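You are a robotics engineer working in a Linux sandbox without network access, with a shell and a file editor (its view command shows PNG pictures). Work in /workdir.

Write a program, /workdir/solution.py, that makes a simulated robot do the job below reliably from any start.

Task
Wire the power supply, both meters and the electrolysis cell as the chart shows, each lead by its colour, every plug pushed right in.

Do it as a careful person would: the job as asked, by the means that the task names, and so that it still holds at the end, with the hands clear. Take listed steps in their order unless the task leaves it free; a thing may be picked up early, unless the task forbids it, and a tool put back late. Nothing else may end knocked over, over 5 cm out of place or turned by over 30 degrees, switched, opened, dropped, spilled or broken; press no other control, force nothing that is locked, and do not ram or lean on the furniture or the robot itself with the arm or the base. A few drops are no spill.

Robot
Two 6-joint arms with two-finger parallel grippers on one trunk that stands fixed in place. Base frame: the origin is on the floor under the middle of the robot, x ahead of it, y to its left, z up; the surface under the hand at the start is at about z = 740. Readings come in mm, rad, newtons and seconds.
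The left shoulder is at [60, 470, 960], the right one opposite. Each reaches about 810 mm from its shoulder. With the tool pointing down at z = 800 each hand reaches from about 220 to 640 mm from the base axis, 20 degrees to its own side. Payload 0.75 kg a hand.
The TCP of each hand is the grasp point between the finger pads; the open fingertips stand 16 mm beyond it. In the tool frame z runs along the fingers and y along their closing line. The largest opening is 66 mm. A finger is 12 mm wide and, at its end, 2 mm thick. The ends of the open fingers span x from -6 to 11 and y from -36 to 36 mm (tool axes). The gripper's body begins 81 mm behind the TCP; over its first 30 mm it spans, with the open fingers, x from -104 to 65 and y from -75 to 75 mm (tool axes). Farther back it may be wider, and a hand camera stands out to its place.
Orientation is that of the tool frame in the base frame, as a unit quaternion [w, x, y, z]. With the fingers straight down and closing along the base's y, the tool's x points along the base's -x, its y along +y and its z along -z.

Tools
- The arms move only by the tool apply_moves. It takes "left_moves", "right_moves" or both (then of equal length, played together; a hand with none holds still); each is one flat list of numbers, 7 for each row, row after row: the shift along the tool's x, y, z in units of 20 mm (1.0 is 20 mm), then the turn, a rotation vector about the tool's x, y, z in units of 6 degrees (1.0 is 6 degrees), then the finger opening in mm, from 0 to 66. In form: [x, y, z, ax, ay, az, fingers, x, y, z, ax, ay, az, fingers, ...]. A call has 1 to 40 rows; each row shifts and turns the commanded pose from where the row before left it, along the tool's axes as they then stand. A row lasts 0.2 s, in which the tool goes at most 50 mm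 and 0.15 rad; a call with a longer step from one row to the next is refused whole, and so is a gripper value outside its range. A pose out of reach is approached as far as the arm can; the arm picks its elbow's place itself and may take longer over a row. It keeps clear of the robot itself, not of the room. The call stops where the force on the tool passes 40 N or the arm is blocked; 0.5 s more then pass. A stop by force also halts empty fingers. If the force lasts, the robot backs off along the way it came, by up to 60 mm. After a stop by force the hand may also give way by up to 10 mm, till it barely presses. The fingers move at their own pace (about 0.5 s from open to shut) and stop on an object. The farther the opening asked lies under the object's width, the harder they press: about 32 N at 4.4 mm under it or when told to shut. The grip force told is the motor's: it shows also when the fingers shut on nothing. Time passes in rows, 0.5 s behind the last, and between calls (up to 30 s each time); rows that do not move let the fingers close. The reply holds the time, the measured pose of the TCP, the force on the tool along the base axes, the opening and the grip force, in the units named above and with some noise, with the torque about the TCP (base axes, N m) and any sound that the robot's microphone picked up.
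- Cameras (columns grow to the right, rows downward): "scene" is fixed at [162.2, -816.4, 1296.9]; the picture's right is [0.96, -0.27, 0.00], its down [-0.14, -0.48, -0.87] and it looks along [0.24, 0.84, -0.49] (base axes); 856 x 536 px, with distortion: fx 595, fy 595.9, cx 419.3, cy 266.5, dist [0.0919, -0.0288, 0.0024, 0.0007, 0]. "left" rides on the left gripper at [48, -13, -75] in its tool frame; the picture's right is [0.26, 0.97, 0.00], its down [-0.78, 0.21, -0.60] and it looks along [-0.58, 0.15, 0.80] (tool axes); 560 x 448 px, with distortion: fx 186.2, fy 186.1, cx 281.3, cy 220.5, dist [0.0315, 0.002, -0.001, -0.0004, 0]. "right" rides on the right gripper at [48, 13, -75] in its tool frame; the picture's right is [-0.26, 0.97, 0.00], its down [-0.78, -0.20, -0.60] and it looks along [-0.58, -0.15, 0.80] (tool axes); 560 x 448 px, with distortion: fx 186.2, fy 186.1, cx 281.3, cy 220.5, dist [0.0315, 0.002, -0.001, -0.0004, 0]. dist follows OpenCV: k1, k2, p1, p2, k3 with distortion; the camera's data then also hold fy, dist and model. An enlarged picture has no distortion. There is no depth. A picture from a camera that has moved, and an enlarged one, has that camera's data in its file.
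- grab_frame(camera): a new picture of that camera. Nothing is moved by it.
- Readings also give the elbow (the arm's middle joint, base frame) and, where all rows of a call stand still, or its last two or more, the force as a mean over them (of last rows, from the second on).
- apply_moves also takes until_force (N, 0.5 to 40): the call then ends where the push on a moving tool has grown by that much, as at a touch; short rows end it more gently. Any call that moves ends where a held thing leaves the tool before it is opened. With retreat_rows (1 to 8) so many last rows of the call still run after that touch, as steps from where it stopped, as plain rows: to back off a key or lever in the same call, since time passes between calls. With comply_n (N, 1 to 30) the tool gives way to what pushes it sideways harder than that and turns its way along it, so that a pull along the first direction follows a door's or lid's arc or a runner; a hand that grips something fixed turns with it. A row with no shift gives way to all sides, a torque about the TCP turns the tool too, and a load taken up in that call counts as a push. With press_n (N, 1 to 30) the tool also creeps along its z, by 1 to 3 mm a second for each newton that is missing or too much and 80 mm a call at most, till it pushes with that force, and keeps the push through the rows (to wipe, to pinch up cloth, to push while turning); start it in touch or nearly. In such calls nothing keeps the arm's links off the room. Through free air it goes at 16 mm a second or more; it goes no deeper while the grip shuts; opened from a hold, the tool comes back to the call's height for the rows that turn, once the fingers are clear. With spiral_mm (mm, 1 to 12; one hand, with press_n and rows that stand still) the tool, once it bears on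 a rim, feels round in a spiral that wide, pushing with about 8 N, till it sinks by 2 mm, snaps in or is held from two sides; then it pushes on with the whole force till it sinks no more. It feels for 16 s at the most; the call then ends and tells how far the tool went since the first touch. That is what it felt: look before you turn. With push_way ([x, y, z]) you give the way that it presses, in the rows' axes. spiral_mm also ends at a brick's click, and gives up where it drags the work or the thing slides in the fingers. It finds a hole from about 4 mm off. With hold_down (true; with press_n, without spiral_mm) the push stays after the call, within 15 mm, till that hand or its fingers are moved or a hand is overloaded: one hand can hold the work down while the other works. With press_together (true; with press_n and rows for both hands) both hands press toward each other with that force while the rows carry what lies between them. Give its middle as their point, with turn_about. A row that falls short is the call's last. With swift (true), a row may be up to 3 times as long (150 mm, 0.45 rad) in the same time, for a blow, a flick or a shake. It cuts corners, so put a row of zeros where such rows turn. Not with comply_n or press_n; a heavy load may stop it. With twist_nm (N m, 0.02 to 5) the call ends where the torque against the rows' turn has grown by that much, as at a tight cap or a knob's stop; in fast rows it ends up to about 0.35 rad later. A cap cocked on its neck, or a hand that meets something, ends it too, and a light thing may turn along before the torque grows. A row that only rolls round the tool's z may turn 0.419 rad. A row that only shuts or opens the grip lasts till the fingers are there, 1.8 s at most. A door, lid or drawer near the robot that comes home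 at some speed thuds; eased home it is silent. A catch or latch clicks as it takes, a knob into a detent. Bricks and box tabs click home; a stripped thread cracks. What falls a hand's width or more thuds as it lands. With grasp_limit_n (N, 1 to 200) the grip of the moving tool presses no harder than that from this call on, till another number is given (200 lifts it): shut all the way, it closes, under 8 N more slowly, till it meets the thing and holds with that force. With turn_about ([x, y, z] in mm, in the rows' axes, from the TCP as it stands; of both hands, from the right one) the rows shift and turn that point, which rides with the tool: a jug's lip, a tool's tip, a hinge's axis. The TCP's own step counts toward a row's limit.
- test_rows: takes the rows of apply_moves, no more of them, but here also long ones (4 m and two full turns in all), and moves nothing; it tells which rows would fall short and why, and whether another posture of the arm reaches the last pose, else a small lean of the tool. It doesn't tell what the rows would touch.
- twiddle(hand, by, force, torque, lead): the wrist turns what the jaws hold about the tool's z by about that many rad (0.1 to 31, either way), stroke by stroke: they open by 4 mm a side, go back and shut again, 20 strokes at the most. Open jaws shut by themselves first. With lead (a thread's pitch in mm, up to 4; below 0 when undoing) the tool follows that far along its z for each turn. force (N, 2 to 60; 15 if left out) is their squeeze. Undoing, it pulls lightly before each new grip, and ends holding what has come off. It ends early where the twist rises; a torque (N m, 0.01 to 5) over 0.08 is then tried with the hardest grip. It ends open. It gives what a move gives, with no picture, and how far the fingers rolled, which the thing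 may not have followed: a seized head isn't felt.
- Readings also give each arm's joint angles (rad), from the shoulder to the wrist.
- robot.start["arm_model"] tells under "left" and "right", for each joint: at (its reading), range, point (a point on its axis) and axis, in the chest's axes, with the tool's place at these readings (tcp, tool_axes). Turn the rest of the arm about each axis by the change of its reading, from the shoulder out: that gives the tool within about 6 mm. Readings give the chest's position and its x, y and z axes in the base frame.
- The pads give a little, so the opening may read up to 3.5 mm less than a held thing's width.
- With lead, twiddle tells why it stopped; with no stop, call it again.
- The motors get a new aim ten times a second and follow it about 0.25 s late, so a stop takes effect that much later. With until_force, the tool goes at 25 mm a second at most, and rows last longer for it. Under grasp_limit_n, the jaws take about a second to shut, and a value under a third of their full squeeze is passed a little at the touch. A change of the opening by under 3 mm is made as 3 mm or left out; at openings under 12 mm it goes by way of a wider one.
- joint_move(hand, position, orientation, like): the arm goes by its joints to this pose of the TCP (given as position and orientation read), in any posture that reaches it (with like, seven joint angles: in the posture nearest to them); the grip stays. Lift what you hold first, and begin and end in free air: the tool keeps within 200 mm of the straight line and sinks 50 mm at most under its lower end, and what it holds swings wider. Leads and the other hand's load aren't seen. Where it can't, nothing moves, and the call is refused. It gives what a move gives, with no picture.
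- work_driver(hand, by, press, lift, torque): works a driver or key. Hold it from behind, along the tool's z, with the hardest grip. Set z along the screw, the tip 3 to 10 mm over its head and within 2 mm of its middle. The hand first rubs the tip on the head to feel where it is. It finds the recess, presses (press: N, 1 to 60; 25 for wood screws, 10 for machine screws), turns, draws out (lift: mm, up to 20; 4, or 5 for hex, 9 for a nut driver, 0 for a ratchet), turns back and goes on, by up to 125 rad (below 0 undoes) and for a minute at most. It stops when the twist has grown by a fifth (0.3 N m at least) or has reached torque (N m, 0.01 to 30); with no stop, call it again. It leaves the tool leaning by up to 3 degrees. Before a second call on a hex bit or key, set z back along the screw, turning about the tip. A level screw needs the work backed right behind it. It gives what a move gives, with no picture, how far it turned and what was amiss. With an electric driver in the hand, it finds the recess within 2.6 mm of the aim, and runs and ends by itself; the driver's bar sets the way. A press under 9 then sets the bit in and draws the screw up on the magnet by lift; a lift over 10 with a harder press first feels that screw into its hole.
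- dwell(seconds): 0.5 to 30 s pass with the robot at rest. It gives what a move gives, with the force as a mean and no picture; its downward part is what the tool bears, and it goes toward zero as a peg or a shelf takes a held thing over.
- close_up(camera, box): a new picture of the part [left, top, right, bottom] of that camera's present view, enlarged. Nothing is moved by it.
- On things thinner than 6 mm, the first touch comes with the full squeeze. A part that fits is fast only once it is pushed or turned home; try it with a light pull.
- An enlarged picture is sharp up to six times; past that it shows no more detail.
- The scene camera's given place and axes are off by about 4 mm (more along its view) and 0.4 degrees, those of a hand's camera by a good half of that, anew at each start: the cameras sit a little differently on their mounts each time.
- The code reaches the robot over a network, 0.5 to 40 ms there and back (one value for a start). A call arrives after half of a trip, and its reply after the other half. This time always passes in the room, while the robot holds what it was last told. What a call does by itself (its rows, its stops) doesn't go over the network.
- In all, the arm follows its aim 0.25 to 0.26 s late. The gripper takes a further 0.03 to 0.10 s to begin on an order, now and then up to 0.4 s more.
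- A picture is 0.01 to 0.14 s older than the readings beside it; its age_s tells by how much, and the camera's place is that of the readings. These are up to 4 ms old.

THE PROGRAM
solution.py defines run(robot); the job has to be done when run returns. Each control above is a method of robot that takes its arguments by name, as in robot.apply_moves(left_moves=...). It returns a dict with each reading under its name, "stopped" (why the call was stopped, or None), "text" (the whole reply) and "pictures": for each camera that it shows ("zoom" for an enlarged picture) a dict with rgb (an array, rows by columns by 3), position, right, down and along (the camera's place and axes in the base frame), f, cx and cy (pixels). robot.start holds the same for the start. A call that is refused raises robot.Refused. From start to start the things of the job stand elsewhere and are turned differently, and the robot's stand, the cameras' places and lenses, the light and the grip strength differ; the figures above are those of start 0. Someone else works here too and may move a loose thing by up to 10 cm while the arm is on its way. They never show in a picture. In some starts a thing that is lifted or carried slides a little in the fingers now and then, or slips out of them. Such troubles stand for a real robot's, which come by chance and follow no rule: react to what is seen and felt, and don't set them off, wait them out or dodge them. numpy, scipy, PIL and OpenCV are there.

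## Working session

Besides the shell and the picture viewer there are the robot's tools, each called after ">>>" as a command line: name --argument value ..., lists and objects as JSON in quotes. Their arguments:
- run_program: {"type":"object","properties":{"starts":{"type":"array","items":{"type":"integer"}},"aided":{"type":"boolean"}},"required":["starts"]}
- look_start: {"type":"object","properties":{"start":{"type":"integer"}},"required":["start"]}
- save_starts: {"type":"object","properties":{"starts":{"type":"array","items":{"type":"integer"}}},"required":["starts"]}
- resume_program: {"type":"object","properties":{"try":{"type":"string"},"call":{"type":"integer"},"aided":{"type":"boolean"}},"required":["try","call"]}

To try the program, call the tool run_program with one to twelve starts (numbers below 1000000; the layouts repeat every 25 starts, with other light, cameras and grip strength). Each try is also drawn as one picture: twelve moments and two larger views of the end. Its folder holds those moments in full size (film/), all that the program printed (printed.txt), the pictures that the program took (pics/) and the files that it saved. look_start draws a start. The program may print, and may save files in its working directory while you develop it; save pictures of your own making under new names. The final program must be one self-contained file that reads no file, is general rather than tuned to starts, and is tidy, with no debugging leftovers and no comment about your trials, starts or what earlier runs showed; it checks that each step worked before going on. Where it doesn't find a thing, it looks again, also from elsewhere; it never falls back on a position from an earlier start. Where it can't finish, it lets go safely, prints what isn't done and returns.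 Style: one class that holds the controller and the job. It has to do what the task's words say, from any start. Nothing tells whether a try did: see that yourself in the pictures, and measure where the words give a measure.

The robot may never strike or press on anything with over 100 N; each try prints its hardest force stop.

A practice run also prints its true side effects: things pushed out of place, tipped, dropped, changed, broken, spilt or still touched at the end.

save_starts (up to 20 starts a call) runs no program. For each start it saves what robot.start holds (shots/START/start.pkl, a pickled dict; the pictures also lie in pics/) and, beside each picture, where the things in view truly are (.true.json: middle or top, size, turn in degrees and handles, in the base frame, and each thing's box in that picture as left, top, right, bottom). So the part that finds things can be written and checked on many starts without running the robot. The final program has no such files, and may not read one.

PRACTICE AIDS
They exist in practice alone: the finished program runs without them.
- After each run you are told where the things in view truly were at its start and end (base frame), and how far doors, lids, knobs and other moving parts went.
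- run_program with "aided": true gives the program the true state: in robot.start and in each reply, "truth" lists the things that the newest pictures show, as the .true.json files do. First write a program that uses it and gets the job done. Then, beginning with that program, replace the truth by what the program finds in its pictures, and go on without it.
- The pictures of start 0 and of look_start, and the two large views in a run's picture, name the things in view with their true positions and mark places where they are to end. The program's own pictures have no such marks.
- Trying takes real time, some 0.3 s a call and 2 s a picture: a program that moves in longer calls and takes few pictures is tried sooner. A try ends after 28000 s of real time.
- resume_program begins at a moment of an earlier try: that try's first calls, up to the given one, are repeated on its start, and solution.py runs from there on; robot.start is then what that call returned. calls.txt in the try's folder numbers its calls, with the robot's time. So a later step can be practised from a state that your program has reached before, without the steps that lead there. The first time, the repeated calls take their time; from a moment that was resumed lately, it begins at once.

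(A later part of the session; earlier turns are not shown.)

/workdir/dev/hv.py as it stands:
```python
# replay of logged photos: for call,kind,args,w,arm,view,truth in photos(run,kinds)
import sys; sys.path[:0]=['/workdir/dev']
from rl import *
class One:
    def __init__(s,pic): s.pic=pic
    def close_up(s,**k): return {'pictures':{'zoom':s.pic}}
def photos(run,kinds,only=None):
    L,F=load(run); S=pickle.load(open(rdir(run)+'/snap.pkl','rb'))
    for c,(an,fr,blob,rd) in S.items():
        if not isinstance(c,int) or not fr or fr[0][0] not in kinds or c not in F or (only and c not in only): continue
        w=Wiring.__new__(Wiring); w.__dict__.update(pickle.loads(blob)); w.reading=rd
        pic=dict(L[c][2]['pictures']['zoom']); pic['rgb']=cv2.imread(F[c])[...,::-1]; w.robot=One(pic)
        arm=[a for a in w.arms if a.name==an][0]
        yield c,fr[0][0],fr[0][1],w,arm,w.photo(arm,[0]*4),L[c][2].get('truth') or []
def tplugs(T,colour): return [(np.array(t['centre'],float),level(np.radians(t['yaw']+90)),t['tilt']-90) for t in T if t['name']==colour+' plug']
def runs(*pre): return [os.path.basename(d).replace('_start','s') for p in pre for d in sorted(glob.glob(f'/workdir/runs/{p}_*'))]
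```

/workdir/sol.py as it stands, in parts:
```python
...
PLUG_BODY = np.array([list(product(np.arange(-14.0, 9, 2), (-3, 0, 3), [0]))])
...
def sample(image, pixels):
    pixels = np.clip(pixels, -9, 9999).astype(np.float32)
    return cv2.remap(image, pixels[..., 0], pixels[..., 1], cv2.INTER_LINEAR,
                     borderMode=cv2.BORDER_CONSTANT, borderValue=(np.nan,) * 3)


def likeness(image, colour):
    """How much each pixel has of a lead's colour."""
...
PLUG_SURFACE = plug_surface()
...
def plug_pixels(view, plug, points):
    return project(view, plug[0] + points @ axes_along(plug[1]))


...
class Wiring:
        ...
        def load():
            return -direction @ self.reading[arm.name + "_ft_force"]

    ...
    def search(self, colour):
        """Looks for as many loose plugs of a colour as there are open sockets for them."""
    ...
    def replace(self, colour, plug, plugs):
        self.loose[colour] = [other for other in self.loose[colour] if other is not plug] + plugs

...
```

```bash
cd /workdir && cat dev/t51.py && cat dev/t50.py && cat dev/wrap.py && cat dev/mk.sh dev/lg.sh dev/p.sh; ls; ls runs 2>/dev/null | tail -20
```

```text
from hv import *
C=pickle.load(open('held.pkl','rb'))
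def prep(x):
    v=Record(**vars(x['view'])); v.rgb=v.rgb.astype(np.float32); v.log=np.log(v.rgb+10); return v
def score(x):
    v=prep(x); pts=np.array([list(product(np.arange(-22.,9,1),np.arange(-4.5,4.6,.75),[0]))]); px=sample(v.log,plug_pixels(v,x['plug'],pts))[0]
    return {o:np.nanmean(likeness(px,o)>(0.35 if o!='yellow' else .6)) for o in CHART if o not in(x['colour'],'black')}
S=[score(x) for x in C]; M=np.array([max(s.values()) for s in S]); I=np.argsort(-M)[:40]; print(np.percentile(M,[50,80,90,95]))
ims=[]
for i in I:
    x=C[i]; v=prep(x); im=cv2.resize((255*(v.rgb[...,::-1]/255)**.7).astype(np.uint8),(200,160)); cv2.putText(im,f"{x['run'][1:]}:{x['c']} {max(S[i],key=S[i].get)[:3]} {M[i]:.2f}",(2,12),0,.42,(0,255,255),1); ims.append(im)
cv2.imwrite('/workdir/v/m.png',np.vstack([np.hstack(ims[i:i+8]) for i in range(0,len(ims),8)]))
# first held picture after each take: foreign colours on the plug
from hv import *
from multiprocessing import Pool
cv2.setNumThreads(1)
def job(run):
    out=[]; takes=[int(l[1:].split()[0]) for l in open(rdir(run)+'/log.txt') if '] take ' in l]
    for c,k,a,w,arm,view,T in photos(run,['sight_held'],takes):
        if not hasattr(arm,'nearer'): arm.nearer=0.02
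        w.photo=lambda *a:view; w.sight_held(arm,a['colour']); p,R=w.pose(arm); plug=p+R@arm.held[0],R@arm.held[1]
        v=Record(**vars(view)); v.rgb=v.rgb.astype(np.float16); v.log=None; v.mount=None
        out.append(dict(run=run,c=c,view=v,plug=plug,colour=a['colour'],arm=arm.name))
    return out
if __name__=='__main__':
    C=sum(Pool(2).map(job,runs('024','025','026')),[]); pickle.dump(C,open('held.pkl','wb')); print(len(C))


# ======== dev logging ========
import pickle as _pk, time as _tm, sys as _sys, traceback as _tb
np.set_printoptions(precision=1, suppress=True, linewidth=220)
_MAXT=12; _LOG=[]; _OUT=[None]; _TRUTH={}; _W=[None]
def _P(*a):
    if _OUT[0] is None: _OUT[0]=open('log.txt','w')
    print(*a,file=_OUT[0],flush=True)
class _Rec:
    def __init__(s,r): s._r=r; s.start=r.start; s.Refused=getattr(r,'Refused',Exception); s.n=0; _LOG.append(('start',{},_strip(r.start)))
    def __getattr__(s,name):
        def f(**k):
            o=getattr(s._r,name)(**k); s.n+=1; _LOG.append((name,k,_strip(o))); _TRUTH['now']=o.get('truth') or []
            for t in _TRUTH['now']:
                if 'plug' not in t['name']: _TRUTH[t['name']]=t
            if o.get('stopped'): _P('   STOPPED',s.n,o['stopped'][:75])
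            if name=='apply_moves':
                x=[l for l in o['text'].split('\n') if not l.startswith(('left_','right_','chest','clock','left joints','right joints','stops so far','stopped in','truth')) and l.strip()]
                if x: _P('   TEXT',s.n,x)
            return o
        return f
def _strip(o): return {k:({c:{a:b for a,b in p.items() if a!='rgb'} for c,p in v.items()} if k=='pictures' else v) for k,v in o.items()}
def _pl(p): return f"{p[0]} h{np.degrees(heading_of(p[1])):.1f} p{np.degrees(np.arcsin(p[1][2])):.1f}"
def _tp(colour,near):
    T=[t for t in _TRUTH.get('now',[]) if t['name']==colour+' plug']
    if not T: return ''
    t=min(T,key=lambda t:np.linalg.norm(np.array(t['centre'])-near)); return f"true {t['centre']} h{(t['yaw']+270)%360-180:.0f} p{t['tilt']-90}"
def _held(w,arm):
    p,R=w.pose(arm); return p+R@arm.held[0],R@arm.held[1]
def _tip(w,arm,so):
    m,a=_held(w,arm); s,i=w.socket(so); return axes_along(i)@(m+TIP*a-s)
def _wrap(name,after=None,before=None):
    f=getattr(Wiring,name)
    def g(w,*a,**k):
        b=before(w,*a,**k) if before else None
        try: r=f(w,*a,**k)
        except Trouble as e:
            if name in('wire_next','inspect'): 
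                _P(f'[{w.robot.n}] TROUBLE',e); _TRUTH['n']=_TRUTH.get('n',0)+1
                if _TRUTH['n']>=_MAXT: raise RuntimeError('too many troubles')
            raise
        t=after(w,r,b,*a,**k) if after else None
        if t: _P(f"[{w.robot.n} {w.reading['clock']:.0f}s] {name}",t)
        return r
    setattr(Wiring,name,g)
def _dev(w): return ' '.join(f"{n[:3]} {w.state[s][0]:.1f},{w.state[s][1]:.1f},{np.degrees(w.state[s][2]):.1f}" for n,s in w.slots.items())
def _tdev(n):
    t=_TRUTH.get({'supply':'power supply','cell':'electrolysis cell'}.get(n,n))
    if not t: return ''
    h=np.radians(t['yaw']+90); return f"true {np.array(t['centre'][:2])-60*level(h)[:2]} {t['yaw']+90:.0f}"
def _err(w,arm): return f"t{w.state[arm.slot][:3]} w{np.degrees(forward(arm,arm.joints)[2][3:]@w.state[arm.slot][3:9])} s{100*w.state[arm.slot][9]:.1f}"
_wrap('survey_from',lambda w,r,b,arm,*a:f"{arm.name} {_dev(w)} {_err(w,arm)}")
_wrap('search',lambda w,r,b,c:f"{c} calls {w.robot.n-b} "+' | '.join(_pl(p)+' '+_tp(c,p[0]) for p in w.loose[c]),lambda w,c:w.robot.n)
_wrap('sight_loose',lambda w,r,b,arm,c,p,*a:f"{c} {_pl(r[0])} {_tp(c,r[0][0])} {'OVERLAIN' if r[1] else ''}")
_wrap('plan_relay',lambda w,r,b,p,so:f"{so} {r[0].name} {tuple(r[1])} from {_pl(p)} to {_pl(r[2])}")
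_wrap('take',lambda w,r,b,arm,c,p,tilt,*a:f"{arm.name} {c} {tuple(tilt)} width {w.width(arm)} grip {w.reading[arm.name+'_finger_force']}")
_wrap('set_grip',lambda w,r,b,arm,o,**k:f"{k} pad {w.pose(arm)[0]+w.pose(arm)[1]@PAD} F {w.reading[arm.name+'_ft_force']} w {w.width(arm)} {w.reading[arm.name+'_finger_force']}" if o==0 else None)
_wrap('sight_held',lambda w,r,b,arm,c:f"{_pl(_held(w,arm))} {_tp(c,_held(w,arm)[0])} change {arm.held[0]-b[0]} {np.degrees(np.cross(b[1],arm.held[1]))} pad {arm.pad}",lambda w,arm,c:arm.held)
_wrap('absorb',lambda w,r,b,arm,d:_TRUTH.update(seen=[(s[0][:3],s[1],round(float(x.share),2)) for s,x in d.items()]))
_wrap('sight_sockets',lambda w,r,b,arm,so,*a,**k:f"{_TRUTH['seen'] if r else 'NONE '+str(so)} moved {w.state[w.slots[so[0][0]]]*[1,1,57.3]-b[0]} hand {w.state[arm.slot][:3]-b[1]} now {w.state[w.slots[so[0][0]]]*[1,1,57.3]} {_tdev(so[0][0])}",lambda w,arm,so,*a,**k:(w.state[w.slots[so[0][0]]]*[1,1,57.3],w.state[arm.slot][:3].copy()))
_wrap('enter',lambda w,r,b,arm,c,so,ro:f"{c} {so} roll {ro} tip {_tip(w,arm,so)}",lambda w,arm,c,so,ro:_TRUTH.update(so=so,c=c))
_wrap('learn_from_rim',lambda w,r,b,arm,so:f'depth {b:.1f} nearer {arm.nearer:.3f}',lambda w,arm,so:w.depth(arm,so))
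_wrap('retake',lambda w,r,b,arm,so,d:_TRUTH.update(so=so,c=COLOURS[so]) or f"{arm.name} {so}")
_wrap('push',lambda w,r,b,arm,so,f0,f1:f"{'light' if f1<20 else ''}{so} calls {w.robot.n-b} snapped {w.snapped}",lambda w,*a:w.robot.n)
_wrap('locate',lambda w,r,b,n,y:f"{n} {_dev(w)}")
_wrap('inspect')
_wrap('sight_plugged',lambda w,r,b,arm,c,so:f"{c} {so} depth {r and round(r,1)} {_tp(c,w.socket(so)[0])}")
def _play(w,r,b,arm,*a,**k):
    if arm.held is not None and 'so' in _TRUTH and np.linalg.norm(_tip(w,arm,_TRUTH['so']))<30:
        return f"tip {_tip(w,arm,_TRUTH['so'])} h{np.degrees(heading_of(_held(w,arm)[1])):.1f} F {w.reading[arm.name+'_ft_force']} w {w.width(arm)} {_tp(_TRUTH['c'],_held(w,arm)[0])} {_tdev(_TRUTH['so'][0])}"
_SNAP={}
def _snap(w,arm,box):
    import copy; fr=[(f.f_code.co_name,{k:v for k,v in f.f_locals.items() if k in('colour','socket','sockets','reach','share','plug','x','y','depth')}) for f,_ in _tb.walk_stack(_sys._getframe(2)) if f.f_code.co_name in('sight_sockets','sight_held','sight_loose','overview','sight_plugged','survey_from')][:1]
    _SNAP[w.robot.n+1]=(arm.name,fr,_pk.dumps({k:v for k,v in w.__dict__.items() if k not in('robot','reading')}),_strip(w.reading))
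_wrap('photo',None,_snap)
_wrap('play',_play)
def _snap2(w,*a):
    _SNAP[('w',w.robot.n)]=(None,a,_pk.dumps({k:v for k,v in w.__dict__.items() if k not in('robot','reading')}),_strip(w.reading))
_wrap('wire_next',None,_snap2)
_RESUME=None; _EXP=None
def run(robot):
    r=_Rec(robot); t=_tm.time()
    try:
        if _RESUME:
            import glob as _g
            sn=_pk.load(open(sorted(_g.glob(f'/workdir/runs/{_RESUME[0]}*'))[0]+'/snap.pkl','rb'))[_RESUME[1]]
            w=Wiring.__new__(Wiring); w.__dict__.update(_pk.loads(sn[2])); w.robot=r; w.reading=sn[3]; r.n=_RESUME[1] if isinstance(_RESUME[1],int) else _RESUME[1][1]
            Wiring.survey=lambda w:None
        else: w=Wiring(r)
        (_EXP or Wiring.run)(w); _P('END',len(w.home),'calls',r.n,'real',round(_tm.time()-t))
    except Exception: _P(_tb.format_exc()[-1500:]); print('CRASH')
    finally: _pk.dump(_LOG,open('log.pkl','wb')); _pk.dump(_SNAP,open('snap.pkl','wb'))
cd /workdir; cat sol.py dev/wrap.py $1 > solution.py; python3 -m py_compile solution.py
# short log of runs: dev/lg.sh RUN [pattern]
for d in /workdir/runs/$1*; do echo "== $(basename $d)"; grep -E "${2:-TROUBLE|STOPPED|Error|END|locate|relay|retake|NONE|False|None}" $d/log.txt | cut -c1-${3:-150}; done
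p () 
{ 
    awk -v a=$2 -v b=$3 '{ if (match($0,/^\[[0-9]+/)) n=substr($0,2,RLENGTH-1)+0; if(n>=a&&n<=b) print }' runs/$1/log.txt | cut -c1-${4:-175}
}
__pycache__
dev
pics
runs
shots
sol.py
solution.py
start0
v
024_start3
024_start7
025_start10
025_start109
025_start123
025_start129
025_start16
025_start23
025_start3
025_start7
026_start10
026_start109
026_start11
026_start123
026_start16
026_start17
026_start19
026_start21
027_start10
028_start10
```

```bash
cd /workdir/dev && sed -i "s/if o not in(x\['colour'\],'black')}/if o not in(x['colour'],'black','yellow')}/; s/\[:40\]/[:24]/" t51.py && python3 t51.py
```

```text
[0. 0. 0. 0.]
```

View /workdir/v/m.png

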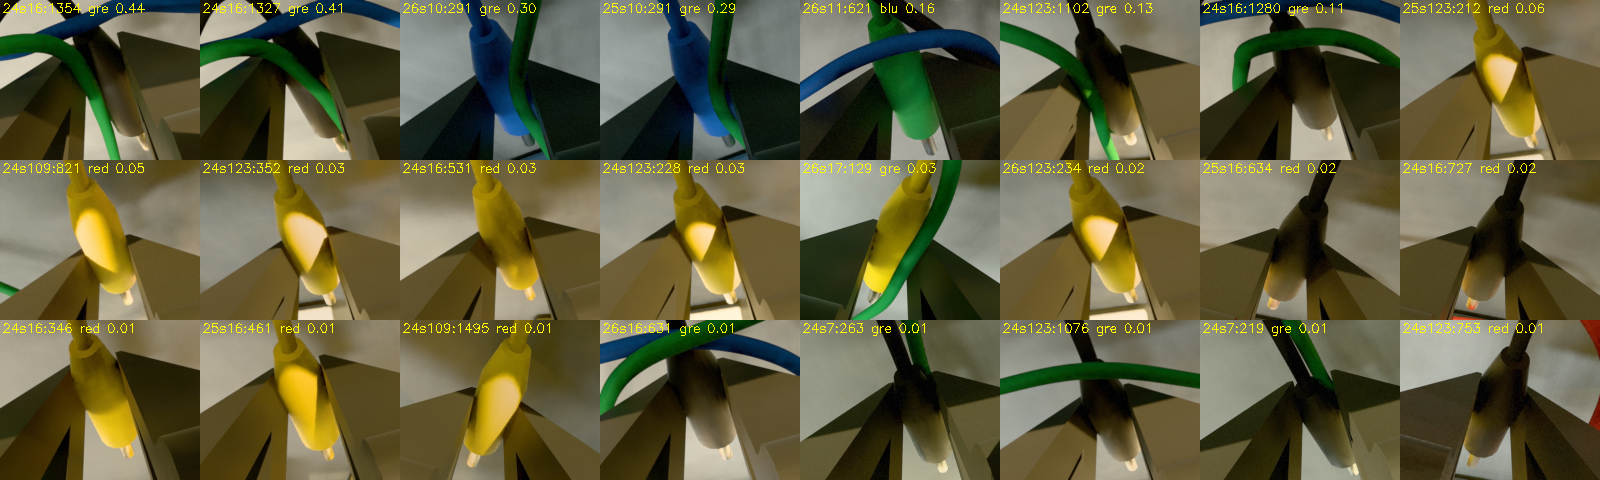

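```bash
cd /workdir/dev && python3 - <<'E'
s=open('t51.py').read()
s=s.replace("np.arange(-22.,9,1),np.arange(-4.5,4.6,.75)","np.arange(-8.,13,1),np.arange(-8,8.1,1)")
s=s.replace("(0.35 if o!='yellow' else .6)","dict(green=.35,blue=.35,red=.7,yellow=1.0)[o]").replace(",'black','yellow')",",'black')")
open('t51.py','w').write(s)
E
python3 t51.py
```

```text
[0.  0.  0.  0.1]
```

View /workdir/v/m.png

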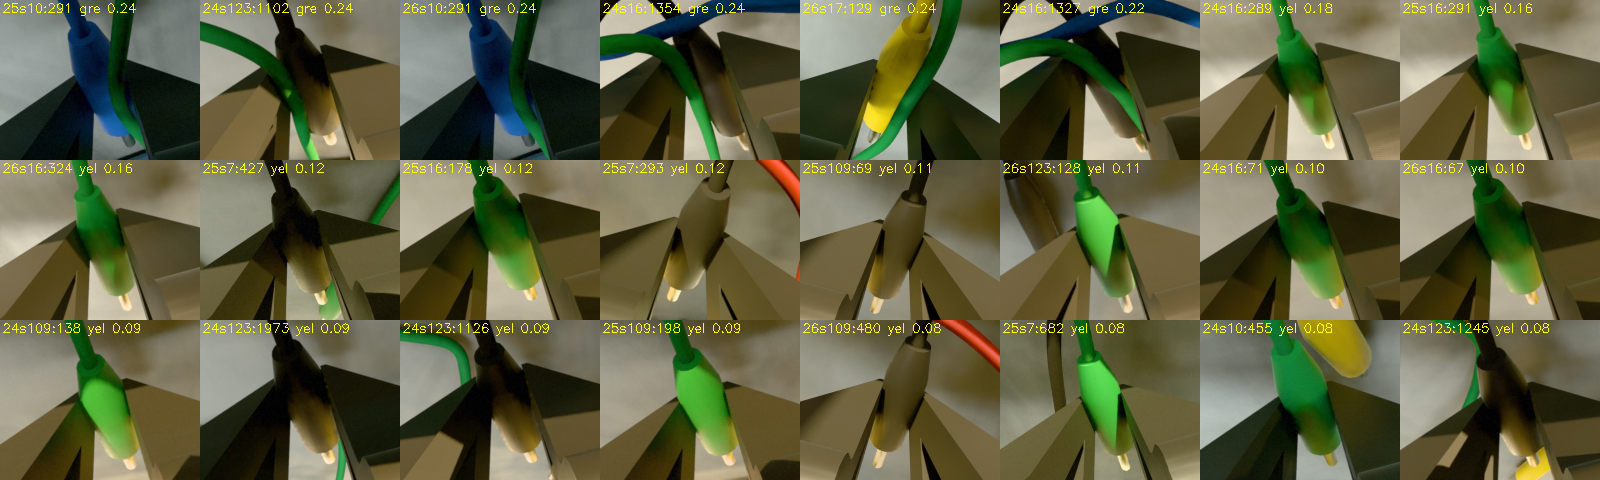

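```bash
cd /workdir && cat dev/t49.py; python3 dev/t49.py 026 40 | cut -c1-200; grep -h STOPPED runs/02[456]*/log.txt | sed 's/[0-9.]\+/N/g' | sort | uniq -c
```

```text
# firm pushes: strokes, force readings
import sys,re,glob,numpy as np
np.set_printoptions(precision=0,suppress=True)
R=[]
for f in sorted(sum([glob.glob(f'/workdir/runs/{r}_*/log.txt') for r in sys.argv[1].split(',')],[])):
    L=[l for l in open(f).read().split('\n') if not l.startswith('   ')]
    for i,l in enumerate(L):
        m=re.search(r'\] (take|retake) (\w)',l)
        if m: arm=m[2]; kind=m[1]
        m=re.search(r'\] take \w+ \w+ \((\d+)',l)
        if m: tilt=m[1]
        m=re.search(r"\[(\d+) .*push \('(\w+)', (\d)\) calls (\d+) snapped (\w+)",l)
        if not m: continue
        n=int(m[4]); S=[re.search(r'tip \[(.*?)\] h(\S+) F \[(.*?)\].*?true \[(.*?)\] h(\S+) p(\S+) true \[(.*?)\] (\S+)',x) for x in L[i-n:i]]
        if not all(S) or n<3: continue
        F=np.array([s[3].split(', ') for s in S],float); k=max(0,n-4 if m[5]=='True' else n-2); s=S[k]
        R.append((n,m[5]=='True',F[k,0],F[k,1]*(1 if arm=='l' else -1),F[k,2],float(s[5])-float(s[8]),float(s[6])))
        if n>=int(sys.argv[2]): print(f.split('/')[-2][4:],m[1],arm,kind[0],tilt,m[2][:4],m[3],'n',n,m[5][0],'F',F[k],'relaxed',F[-1],'dh',R[-1][5],'p',R[-1][6],'tip',s[1],'at',s[4])
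R=np.array(R); print(np.bincount(R[:,0].astype(int)))
np.set_printoptions(precision=1)
for n in np.unique(R[:,0]): B=R[R[:,0]==n]; print(n,len(B),B[:,2:].mean(0),B[:,2:].std(0))
[ 0  0  0  0  7 23 13 10  2  6  5  6  4  2]
4.0 7 [-12.1   5.2   3.8  -0.1  -0.4] [3.6 4.5 1.7 0.8 0.7]
5.0 23 [-12.5   3.3   3.3  -0.1  -0.2] [3.1 2.3 1.4 0.8 0.9]
6.0 13 [-13.6   4.2   1.8  -0.1  -0.5] [2.9 3.3 2.  0.8 0.9]
7.0 10 [-12.3   1.7   0.8  -0.7  -0.6] [3.3 3.1 1.9 0.6 1.1]
8.0 2 [-10.6  -0.7  -0.2   0.5  -1.5] [2.5 2.  2.  0.5 0.5]
9.0 6 [-14.2   0.1  -0.1   0.3  -0.7] [3.  0.8 1.9 0.7 1.6]
10.0 5 [-9.7  1.1 -0.2  0.2 -1.6] [9.5 3.2 1.  1.7 0.5]
11.0 6 [-15.6  -0.1   1.    0.7  -1.7] [10.2  2.6  3.1  0.5  0.7]
12.0 4 [-11.1   1.2   2.7   1.   -1.8] [11.7  3.3  0.9  1.4  0.4]
13.0 2 [-7.2  1.6  6.3 -0.5 -1.5] [0.6 0.6 0.4 0.5 0.5]
     15    STOPPED N stopped in row N (left hand): the arm was blocked; the commanded pose is no
      1    STOPPED N stopped in row N (left hand): the force on the tool passed its limit at N 
      1    STOPPED N stopped in row N (left hand): the held thing left the tool; the commanded p
      9    STOPPED N stopped in row N (right hand): the arm was blocked; the commanded pose is n
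     11    STOPPED N stopped in row N (right hand): the force on the tool passed its limit at N
      1    STOPPED N stopped in row N (right hand): the held thing left the tool; the commanded 
```

```bash
cd /workdir/dev && sed -i "s/yellow=1.0/yellow=1.4/" t51.py && sed -i 's/print(np.percentile(M,\[50,80,90,95\]))/print(np.round(M[I],2), len(M))/' t51.py && python3 t51.py; cd ..; . dev/p.sh; p 026_start21 20 100 170
```

```text
[0.2 0.2 0.2 0.2 0.2 0.2 0.  0.  0.  0.  0.  0.  0.  0.  0.  0.  0.  0.  0.  0.  0.  0.  0.  0. ] 350
[22 39s] survey_from right sup 525.4,412.4,1.1 amm 532.8,231.6,-0.1 cel 531.6,40.9,-0.4 vol 530.7,-148.6,-0.3 t[-5.2 -2.5  0.5] w[ 2.   2.8 -1.3] s0.1
[26 45s] survey_from right sup 524.4,412.9,1.2 amm 532.3,232.2,0.1 cel 531.6,41.5,-0.2 vol 531.6,-148.1,-0.1 t[-5.3 -2.6 -0.7] w[ 1.9  2.9 -1.2] s-0.1
[31 61s] search black calls 5 [431.7 -57.1 746. ] h-2.6 p-0.0 true [431.0, -55.0, 746.0] h-2 p0 | [443.3 339.9 746. ] h-2.7 p-0.1 true [442.0, 335.0, 746.0] h-2 p0
[33 65s] search green calls 2 [485.5  87.5 745.9] h2.3 p-0.3 true [483.0, 88.0, 746.0] h1 p0 | [483.  200.  745.9] h3.0 p-0.3 true [481.0, 198.0, 746.0] h1 p0
[36 74s] search blue calls 3 [ 403.  -109.9  745.9] h-24.6 p-0.2 true [407.0, -105.0, 746.0] h-25 p0 | [ 361.8 -201.1  745.8] h-24.3 p-0.2 true [365.0, -196.0, 746.0] h-2
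[39 82s] search yellow calls 3 [346.3 200.8 745.9] h17.9 p-0.0 true [346.0, 202.0, 746.0] h17 p0 | [380.4 109.7 745.9] h17.2 p-0.1 true [380.0, 112.0, 746.0] h17 p-1
[43 91s] search red calls 4 [463.3 398.2 745.9] h10.9 p-0.2 true [460.0, 395.0, 746.0] h10 p0 | [445.8 499.6 746. ] h10.9 p-0.1 true [443.0, 493.0, 746.0] h10 p0
[45 98s] sight_sockets [('cel', 0, 1.0), ('cel', 1, 1.0)] moved [-0.4  0.7  0.1] hand [ 0.5 -1.2 -2.5] now [531.3  42.2  -0.1] true [535.  47.] 0
[47 101s] sight_loose yellow [376.3 105.1 741.7] h16.7 p0.0 true [380.0, 112.0, 746.0] h17 p-1 
[61 117s] set_grip {'grasp_limit_n': 15} pad [369.5 100.9 743.2] F [0.0, 0.0, 3.2] w 10.6 12.6
[62 118s] set_grip {'grasp_limit_n': 200} pad [369.3 101.1 743.2] F [-1.4, 2.9, 3.2] w 10.4 25.2
[64 121s] sight_held [344.8  92.  768.6] h16.6 p1.4 true [350.0, 99.0, 772.0] h17 p-1 change [ 1.6 -1.  -0.6] [ 0.1 -0.7  0.2] pad [ 2.5  0.  12.5]
[64 121s] take left yellow (25, 0, 0, 0) width 10.4 grip 25.3
[66 126s] play tip [-25.9  -1.8  -0.6] h0.4 F [-4.8, 3.7, 0.9] w 10.4 true [482.0, 111.0, 776.0] h1 p-2 true [535.  47.] 0
[67 126s] sight_sockets [('cel', 0, 0.76)] moved [-0.8 -0.1  0. ] hand [1.1 0.7 0.1] now [530.5  42.1  -0.1] true [535.  47.] 0
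[68 128s] play tip [-15.9  -0.4   0. ] h0.3 F [-4.6, 4.6, 1.9] w 10.4 true [490.0, 112.0, 776.0] h0 p-2 true [535.  47.] 0
[69 128s] sight_held [487.3 107.3 775. ] h0.4 p-0.2 true [490.0, 112.0, 776.0] h0 p-2 change [ 0.4 -0.3 -0.1] [-0.1  0.2 -0.1] pad [ 2.6 -1.  12.7]
[70 128s] sight_sockets [('cel', 0, 0.72)] moved [0.1 0.1 0. ] hand [-0.2 -0.2 -0.1] now [530.6  42.2  -0.1] true [535.  47.] 0
[71 130s] play tip [-15.1   0.4  -0.1] h0.5 F [-4.4, 4.9, 1.9] w 10.4 true [491.0, 113.0, 777.0] h0 p-2 true [535.  47.] 0
[72 130s] play tip [-11.1   0.4   1.1] h0.5 F [-4.3, 4.6, 1.9] w 10.4 true [495.0, 113.0, 778.0] h0 p-2 true [535.  47.] 0
[73 131s] play tip [-8.5  0.4  2. ] h0.5 F [-5.4, 5.4, 0.9] w 10.4 true [498.0, 113.0, 779.0] h0 p-2 true [535.  47.] 0
[74 132s] play tip [-6.1 -0.   0.8] h0.5 F [-4.7, 4.7, 0.8] w 10.4 true [500.0, 113.0, 778.0] h0 p-2 true [535.  47.] 0
[75 132s] play tip [-5.7  0.2  0.7] h0.5 F [-3.8, 5.5, 0.6] w 10.4 true [501.0, 113.0, 778.0] h0 p-2 true [535.  47.] 0
[76 132s] sight_sockets [('cel', 0, 0.53)] moved [0.1 0.1 0. ] hand [-0.1 -0.2 -0.1] now [530.7  42.3  -0. ] true [535.  47.] 0
[77 133s] play tip [-3.4  0.4  1.6] h0.6 F [-5.1, 4.8, 1.3] w 10.4 true [503.0, 113.0, 779.0] h0 p-2 true [535.  47.] 0
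[78 134s] play tip [-1.   0.4  0.3] h0.6 F [-4.2, 4.5, 1.7] w 10.4 true [505.0, 113.0, 777.0] h0 p-2 true [535.  47.] 0
[79 135s] play tip [ 0.3 -0.2  0.5] h0.6 F [-4.0, 4.0, 1.9] w 10.4 true [507.0, 113.0, 777.0] h0 p-2 true [535.  47.] 0
[80 136s] play tip [ 2.6 -0.4  0.6] h0.6 F [-4.7, 4.5, 1.5] w 10.4 true [509.0, 112.0, 777.0] h0 p-2 true [535.  47.] 0
[81 136s] play tip [ 2.7 -0.2  0.5] h0.5 F [-3.5, 2.2, 1.3] w 10.4 true [509.0, 112.0, 777.0] h0 p-2 true [535.  47.] 0
[82 137s] play tip [ 3.2 -0.4 -0.2] h0.6 F [-6.0, 5.9, 0.0] w 10.4 true [509.0, 112.0, 777.0] h0 p-2 true [535.  47.] 0
[83 138s] play tip [ 4.4  0.3 -0.7] h0.5 F [-5.5, 5.2, 0.6] w 10.4 true [511.0, 113.0, 776.0] h0 p-2 true [535.  47.] 0
[84 139s] play tip [ 5.4  0.2 -0.6] h0.5 F [-6.8, 6.5, -0.2] w 10.4 true [512.0, 113.0, 776.0] h0 p-3 true [535.  47.] 0
[85 139s] sight_sockets [('cel', 0, 0.49)] moved [-0.1  0.1  0. ] hand [-0. -0. -0.] now [530.6  42.4  -0. ] true [535.  47.] 0
[86 140s] play tip [ 7.5  0.2 -1. ] h0.3 F [-4.1, -0.1, 0.6] w 10.4 true [514.0, 113.0, 776.0] h0 p-2 true [535.  47.] 0
[87 142s] play tip [ 9.1  0.3 -0.8] h-0.3 F [-6.6, 2.7, -0.1] w 10.4 true [515.0, 113.0, 776.0] h-1 p-2 true [535.  47.] 0
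[88 144s] play tip [11.4  0.9  0.2] h0.0 F [-4.4, -0.2, 0.6] w 10.4 true [517.0, 114.0, 776.0] h-1 p-4 true [535.  47.] 0
[89 145s] play tip [11.8  0.9  0.2] h-0.2 F [-8.5, 2.7, -0.2] w 10.4 true [518.0, 114.0, 776.0] h-1 p-4 true [535.  47.] 0
[90 146s] play tip [11.5  0.5  0.4] h-0.2 F [-2.9, 3.4, -2.0] w 10.4 true [518.0, 114.0, 776.0] h-1 p-4 true [535.  47.] 0
[90 146s] push light('cell', 0) calls 5 snapped False
[91 146s] sight_sockets [('cel', 0, 0.43)] moved [ 0.1  0.6 -0. ] hand [ 0.  -0.1 -0.2] now [531.3  43.   -0. ] true [535.  47.] 0
[92 148s] play tip [11.4  0.3 -0.4] h0.2 F [-12.0, 5.0, 0.5] w 10.4 true [518.0, 114.0, 777.0] h-1 p-4 true [535.  47.] 0
[93 149s] play tip [11.6  0.2 -0.5] h0.4 F [-10.0, -0.1, 3.4] w 10.4 true [518.0, 113.0, 777.0] h0 p-4 true [535.  47.] 0
[94 151s] play tip [11.8  0.2 -0.8] h0.1 F [-10.9, 0.8, 1.9] w 10.5 true [518.0, 114.0, 776.0] h0 p-3 true [535.  47.] 0
[95 153s] play tip [11.9  0.3 -0.7] h-0.3 F [-16.8, 6.9, 1.1] w 10.5 true [518.0, 114.0, 776.0] h-1 p-3 true [535.  47.] 0
[96 154s] play tip [12.3  0.4 -0.7] h0.1 F [-13.4, 1.0, 2.0] w 10.5 true [518.0, 114.0, 776.0] h-1 p-3 true [535.  47.] 0
[97 156s] play tip [11.9  0.6 -0. ] h-0.4 F [-18.8, 6.2, -3.1] w 10.5 true [518.0, 114.0, 777.0] h-1 p-4 true [536.  47.] 0
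[98 157s] play tip [14.1  0.4 -0.8] h-0.5 F [-15.8, -0.6, 0.6] w 10.6 true [519.0, 114.0, 776.0] h-1 p-3 true [535.  47.] 0
[99 159s] play tip [14.6  0.7 -0.6] h-0.0 F [-21.2, 6.9, -0.7] w 10.6 true [519.0, 114.0, 776.0] h-1 p-3 true [535.  47.] 0
[100 161s] play tip [14.5  0.9 -0.6] h0.0 F [-13.6, -3.3, -2.3] w 10.6 true [519.0, 114.0, 776.0] h-1 p-3 true [535.  47.] 0
   STOPPED 101 stopped in row 5 (left hand): the arm was blocked; the commanded pose is no
```

```bash
cd /workdir && cat > dev/t52.py <<'E'
# true pitch of the held plug at the socket, before and during pushes
import sys,re,glob,numpy as np
np.set_printoptions(precision=2,suppress=True,linewidth=200)
R=[]
for f in sorted(sum([glob.glob(f'/workdir/runs/{r}_*/log.txt') for r in sys.argv[1].split(',')],[])):
    L=[l for l in open(f).read().split('\n') if not l.startswith('   ')]
    est=None
    for i,l in enumerate(L):
        m=re.search(r'\] (take|retake) (\w)',l)
        if m: arm=m[2]; kind=m[1]
        m=re.search(r'sight_held .*? p(\S+) true .*? p(\S+) ',l)
        if m: est,tru=float(m[1]),float(m[2])
        m=re.search(r"\[(\d+) .*push \('(\w+)', (\d)\) calls (\d+) snapped (\w+)",l)
        if not m or kind!='take': continue
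        n=int(m[4]); S=[re.search(r'tip \[(.*?)\] h(\S+) F \[(.*?)\].*?true \[(.*?)\] h(\S+) p(\S+) true \[(.*?)\] (\S+)',x) for x in L[i-n:i]]
        if not all(S) or n<3: continue
        k=max(0,n-4); s=S[k]
        R.append((int(f.split('start')[1].split('/')[0]),arm=='l',n,est,tru,float(s[6]),np.mean([float(x[1].split()[2]) for x in S[:k+1]])))
R=np.array(R); print('mean',R.mean(0),R.std(0))
for st in np.unique(R[:,0]):
    for a in (0,1):
        B=R[(R[:,0]==st)&(R[:,1]==a)]
        if len(B): print(int(st),a,len(B),'n',B[:,2].mean().round(1),'est',B[:,3].mean().round(1),'true',B[:,4].mean().round(1),'push',B[:,5].mean().round(1),'z',B[:,6].mean().round(1))
print(np.corrcoef(R[:,2:].T))
E
python3 dev/t52.py 025,026
```

```text
mean [44.26  0.46  6.39 -0.15 -0.07 -0.1  -0.42] [48.2   0.5   2.33  0.47  1.48  1.72  0.83]
3 0 3 n 4.7 est -0.4 true 0.3 push -1.0 z -0.6
3 1 5 n 4.4 est 0.1 true 0.2 push 0.4 z -0.3
7 0 7 n 6.1 est -0.1 true 2.7 push 2.4 z 0.3
7 1 4 n 6.8 est -0.1 true 1.0 push 0.0 z -0.8
10 0 13 n 7.1 est -0.5 true -1.0 push -0.6 z -0.8
10 1 6 n 7.3 est -0.2 true 0.8 push 2.0 z -0.2
11 0 5 n 6.0 est -0.0 true -1.0 push -1.2 z -0.6
11 1 4 n 8.0 est -0.0 true -1.0 push -1.0 z -0.7
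16 0 12 n 6.8 est -0.0 true -0.4 push -1.1 z -0.2
16 1 8 n 6.4 est -0.0 true 0.4 push 0.9 z -0.6
17 0 4 n 5.2 est 0.2 true -0.2 push -0.5 z -0.7
17 1 5 n 5.4 est 0.3 true -0.4 push 0.0 z -0.4
19 0 4 n 5.5 est -0.2 true -0.5 push -0.8 z 0.1
19 1 5 n 5.2 est 0.0 true -0.6 push -0.8 z -0.1
21 0 2 n 5.5 est -0.4 true -0.5 push 0.5 z -0.9
21 1 7 n 6.3 est -0.0 true -1.3 push -0.9 z -0.6
23 0 6 n 7.3 est 0.0 true 0.3 push 0.3 z 0.3
23 1 5 n 5.2 est -0.2 true 0.0 push -0.2 z -0.5
109 0 6 n 7.2 est -0.3 true -0.2 push -0.3 z -0.4
109 1 8 n 7.4 est -0.1 true 0.1 push -1.4 z -0.8
123 0 11 n 7.5 est 0.0 true 0.1 push -0.4 z -0.0
123 1 7 n 5.9 est -0.3 true -0.4 push 0.1 z -0.4
129 0 6 n 5.2 est -0.4 true 0.7 push 0.7 z -0.4
129 1 4 n 6.5 est -0.8 true -0.5 push 1.5 z -1.5
[[ 1.   -0.04 -0.07 -0.21 -0.15]
 [-0.04  1.    0.39  0.05  0.23]
 [-0.07  0.39  1.    0.62  0.05]
 [-0.21  0.05  0.62  1.   -0.05]
 [-0.15  0.23  0.05 -0.05  1.  ]]
```

```bash
cd /workdir/dev && cat > t53.py <<'E'
from hv import *
C=[x for x in pickle.load(open('held.pkl','rb')) if x['colour']!='black']
def prep(x):
    v=Record(**vars(x['view'])); v.rgb=v.rgb.astype(np.float32); v.log=np.log(v.rgb+10); return v
def score(x):
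    v=prep(x); pts=np.array([[(s,a,0) for s,a in product(np.arange(-10.,28,1),np.arange(-12,12.1,1))]]); pp=plug_pixels(v,x['plug'],pts)
    hull=cv2.convexHull(plug_pixels(v,x['plug'],PLUG_SURFACE*[1.1,1.25,1.25]).astype(np.float32))
    out=np.array([cv2.pointPolygonTest(hull,(float(a),float(b)),False)<0 for a,b in pp[0]])
    px=sample(v.log,pp)[0]; o=x['colour']
    return np.nanmean((likeness(px,o)>dict(green=.35,blue=.35,red=.7,yellow=1.4)[o])*out)
M=np.array([score(x) for x in C]); I=list(np.argsort(-M)[:16]); I+= [i for i,x in enumerate(C) if x['run'].endswith('s21') or x['run'].endswith('start21')][:8]
ims=[]
for i in I:
    x=C[i]; v=prep(x); im=cv2.resize((255*(v.rgb[...,::-1]/255)**.7).astype(np.uint8),(200,160)); cv2.putText(im,f"{x['run'][1:]}:{x['c']} {M[i]:.3f}",(2,12),0,.42,(0,255,255),1); ims.append(im)
while len(ims)%8: ims.append(0*ims[0])
cv2.imwrite('/workdir/v/m.png',np.vstack([np.hstack(ims[i:i+8]) for i in range(0,len(ims),8)]))
E
python3 t53.py; grep -E "\] (take|plan_relay|TROUBLE)" ../runs/026_start21/log.txt | cut -c1-150 | head -12
```

```text
[64 121s] take left yellow (25, 0, 0, 0) width 10.4 grip 25.3
[155 235s] take left green (25, 0, 0, 0) width 10.5 grip 24.9
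[215 310s] take left yellow (25, 0, 0, 0) width 10.6 grip 25.3
[273 384s] take left red (15, 0, 0, 0) width 10.6 grip 25.4
[336 470s] take left black (15, 0, 0, 0) width 10.6 grip 24.6
[398 554s] take left red (15, 0, 0, 0) width 10.5 grip 24.3
[457 636s] take left black (30, 0, 0, 0) width 10.6 grip 24.7
[513 706s] take right blue (25, 0, 0, 0) width 10.6 grip 24.9
[571 776s] take right blue (25, 0, 0, 0) width 10.6 grip 24.5
[611 826s] plan_relay ('voltmeter', 0) right (38, -25, 16, 0) from [485.9  77.1 745.9] h43.1 p-0.2 to [441.3 -90.7 746. ] h0.0 p0.0
[629] TROUBLE something is in the fingers' way at the green plug
[632] TROUBLE a plug lies where no hand can take it
```

View /workdir/v/m.png

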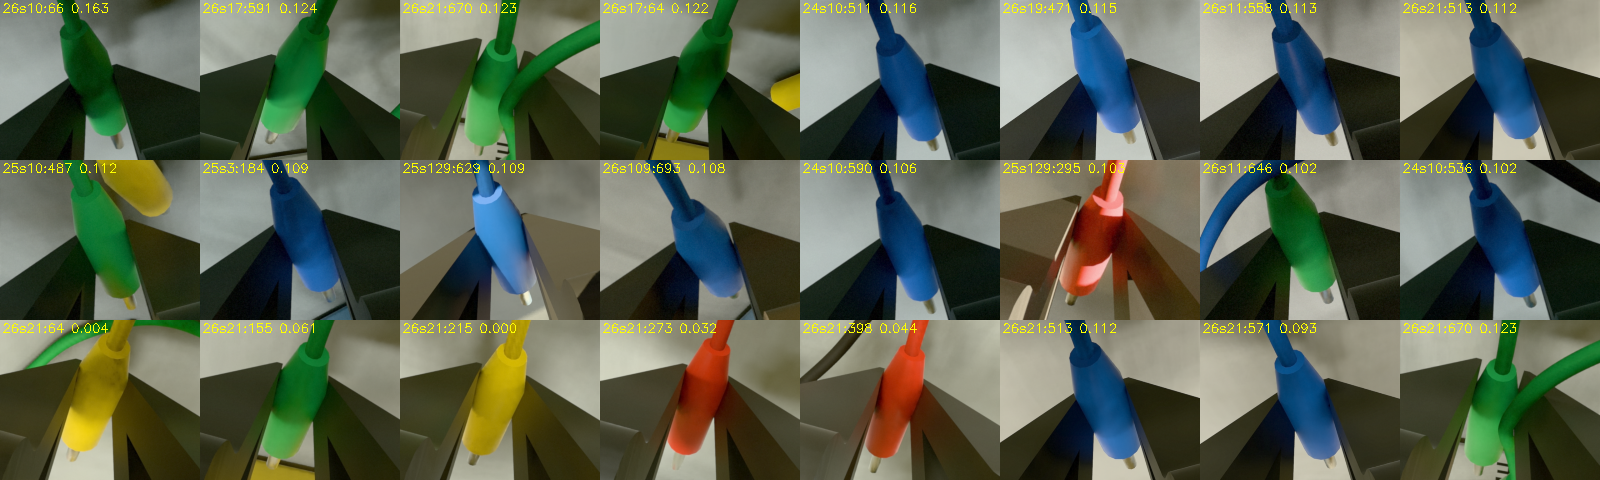

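```bash
cd /workdir/dev && python3 - <<'E'
s=open('t53.py').read()
a=s.index("def score"); b=s.index("M=np.array")
s=s[:a]+'''def score(x):
    v=prep(x); o=x['colour']
    pts=np.array([[(s,a,0) for s,a in product(np.arange(-10.,13,1),np.r_[-14:-7.9,8:14.1])]])
    px=sample(v.log,plug_pixels(v,x['plug'],pts))[0]
    body=np.nanmedian(sample(v.log,plug_pixels(v,x['plug'],PLUG_BODY))[0],0)
    return np.nanmean((likeness(px,o)>0.6*likeness(body,o))*(px.max(1)>body.max()-0.4))
'''+s[b:]
open('t53.py','w').write(s)
E
python3 t53.py
```

```text
(no output)
```

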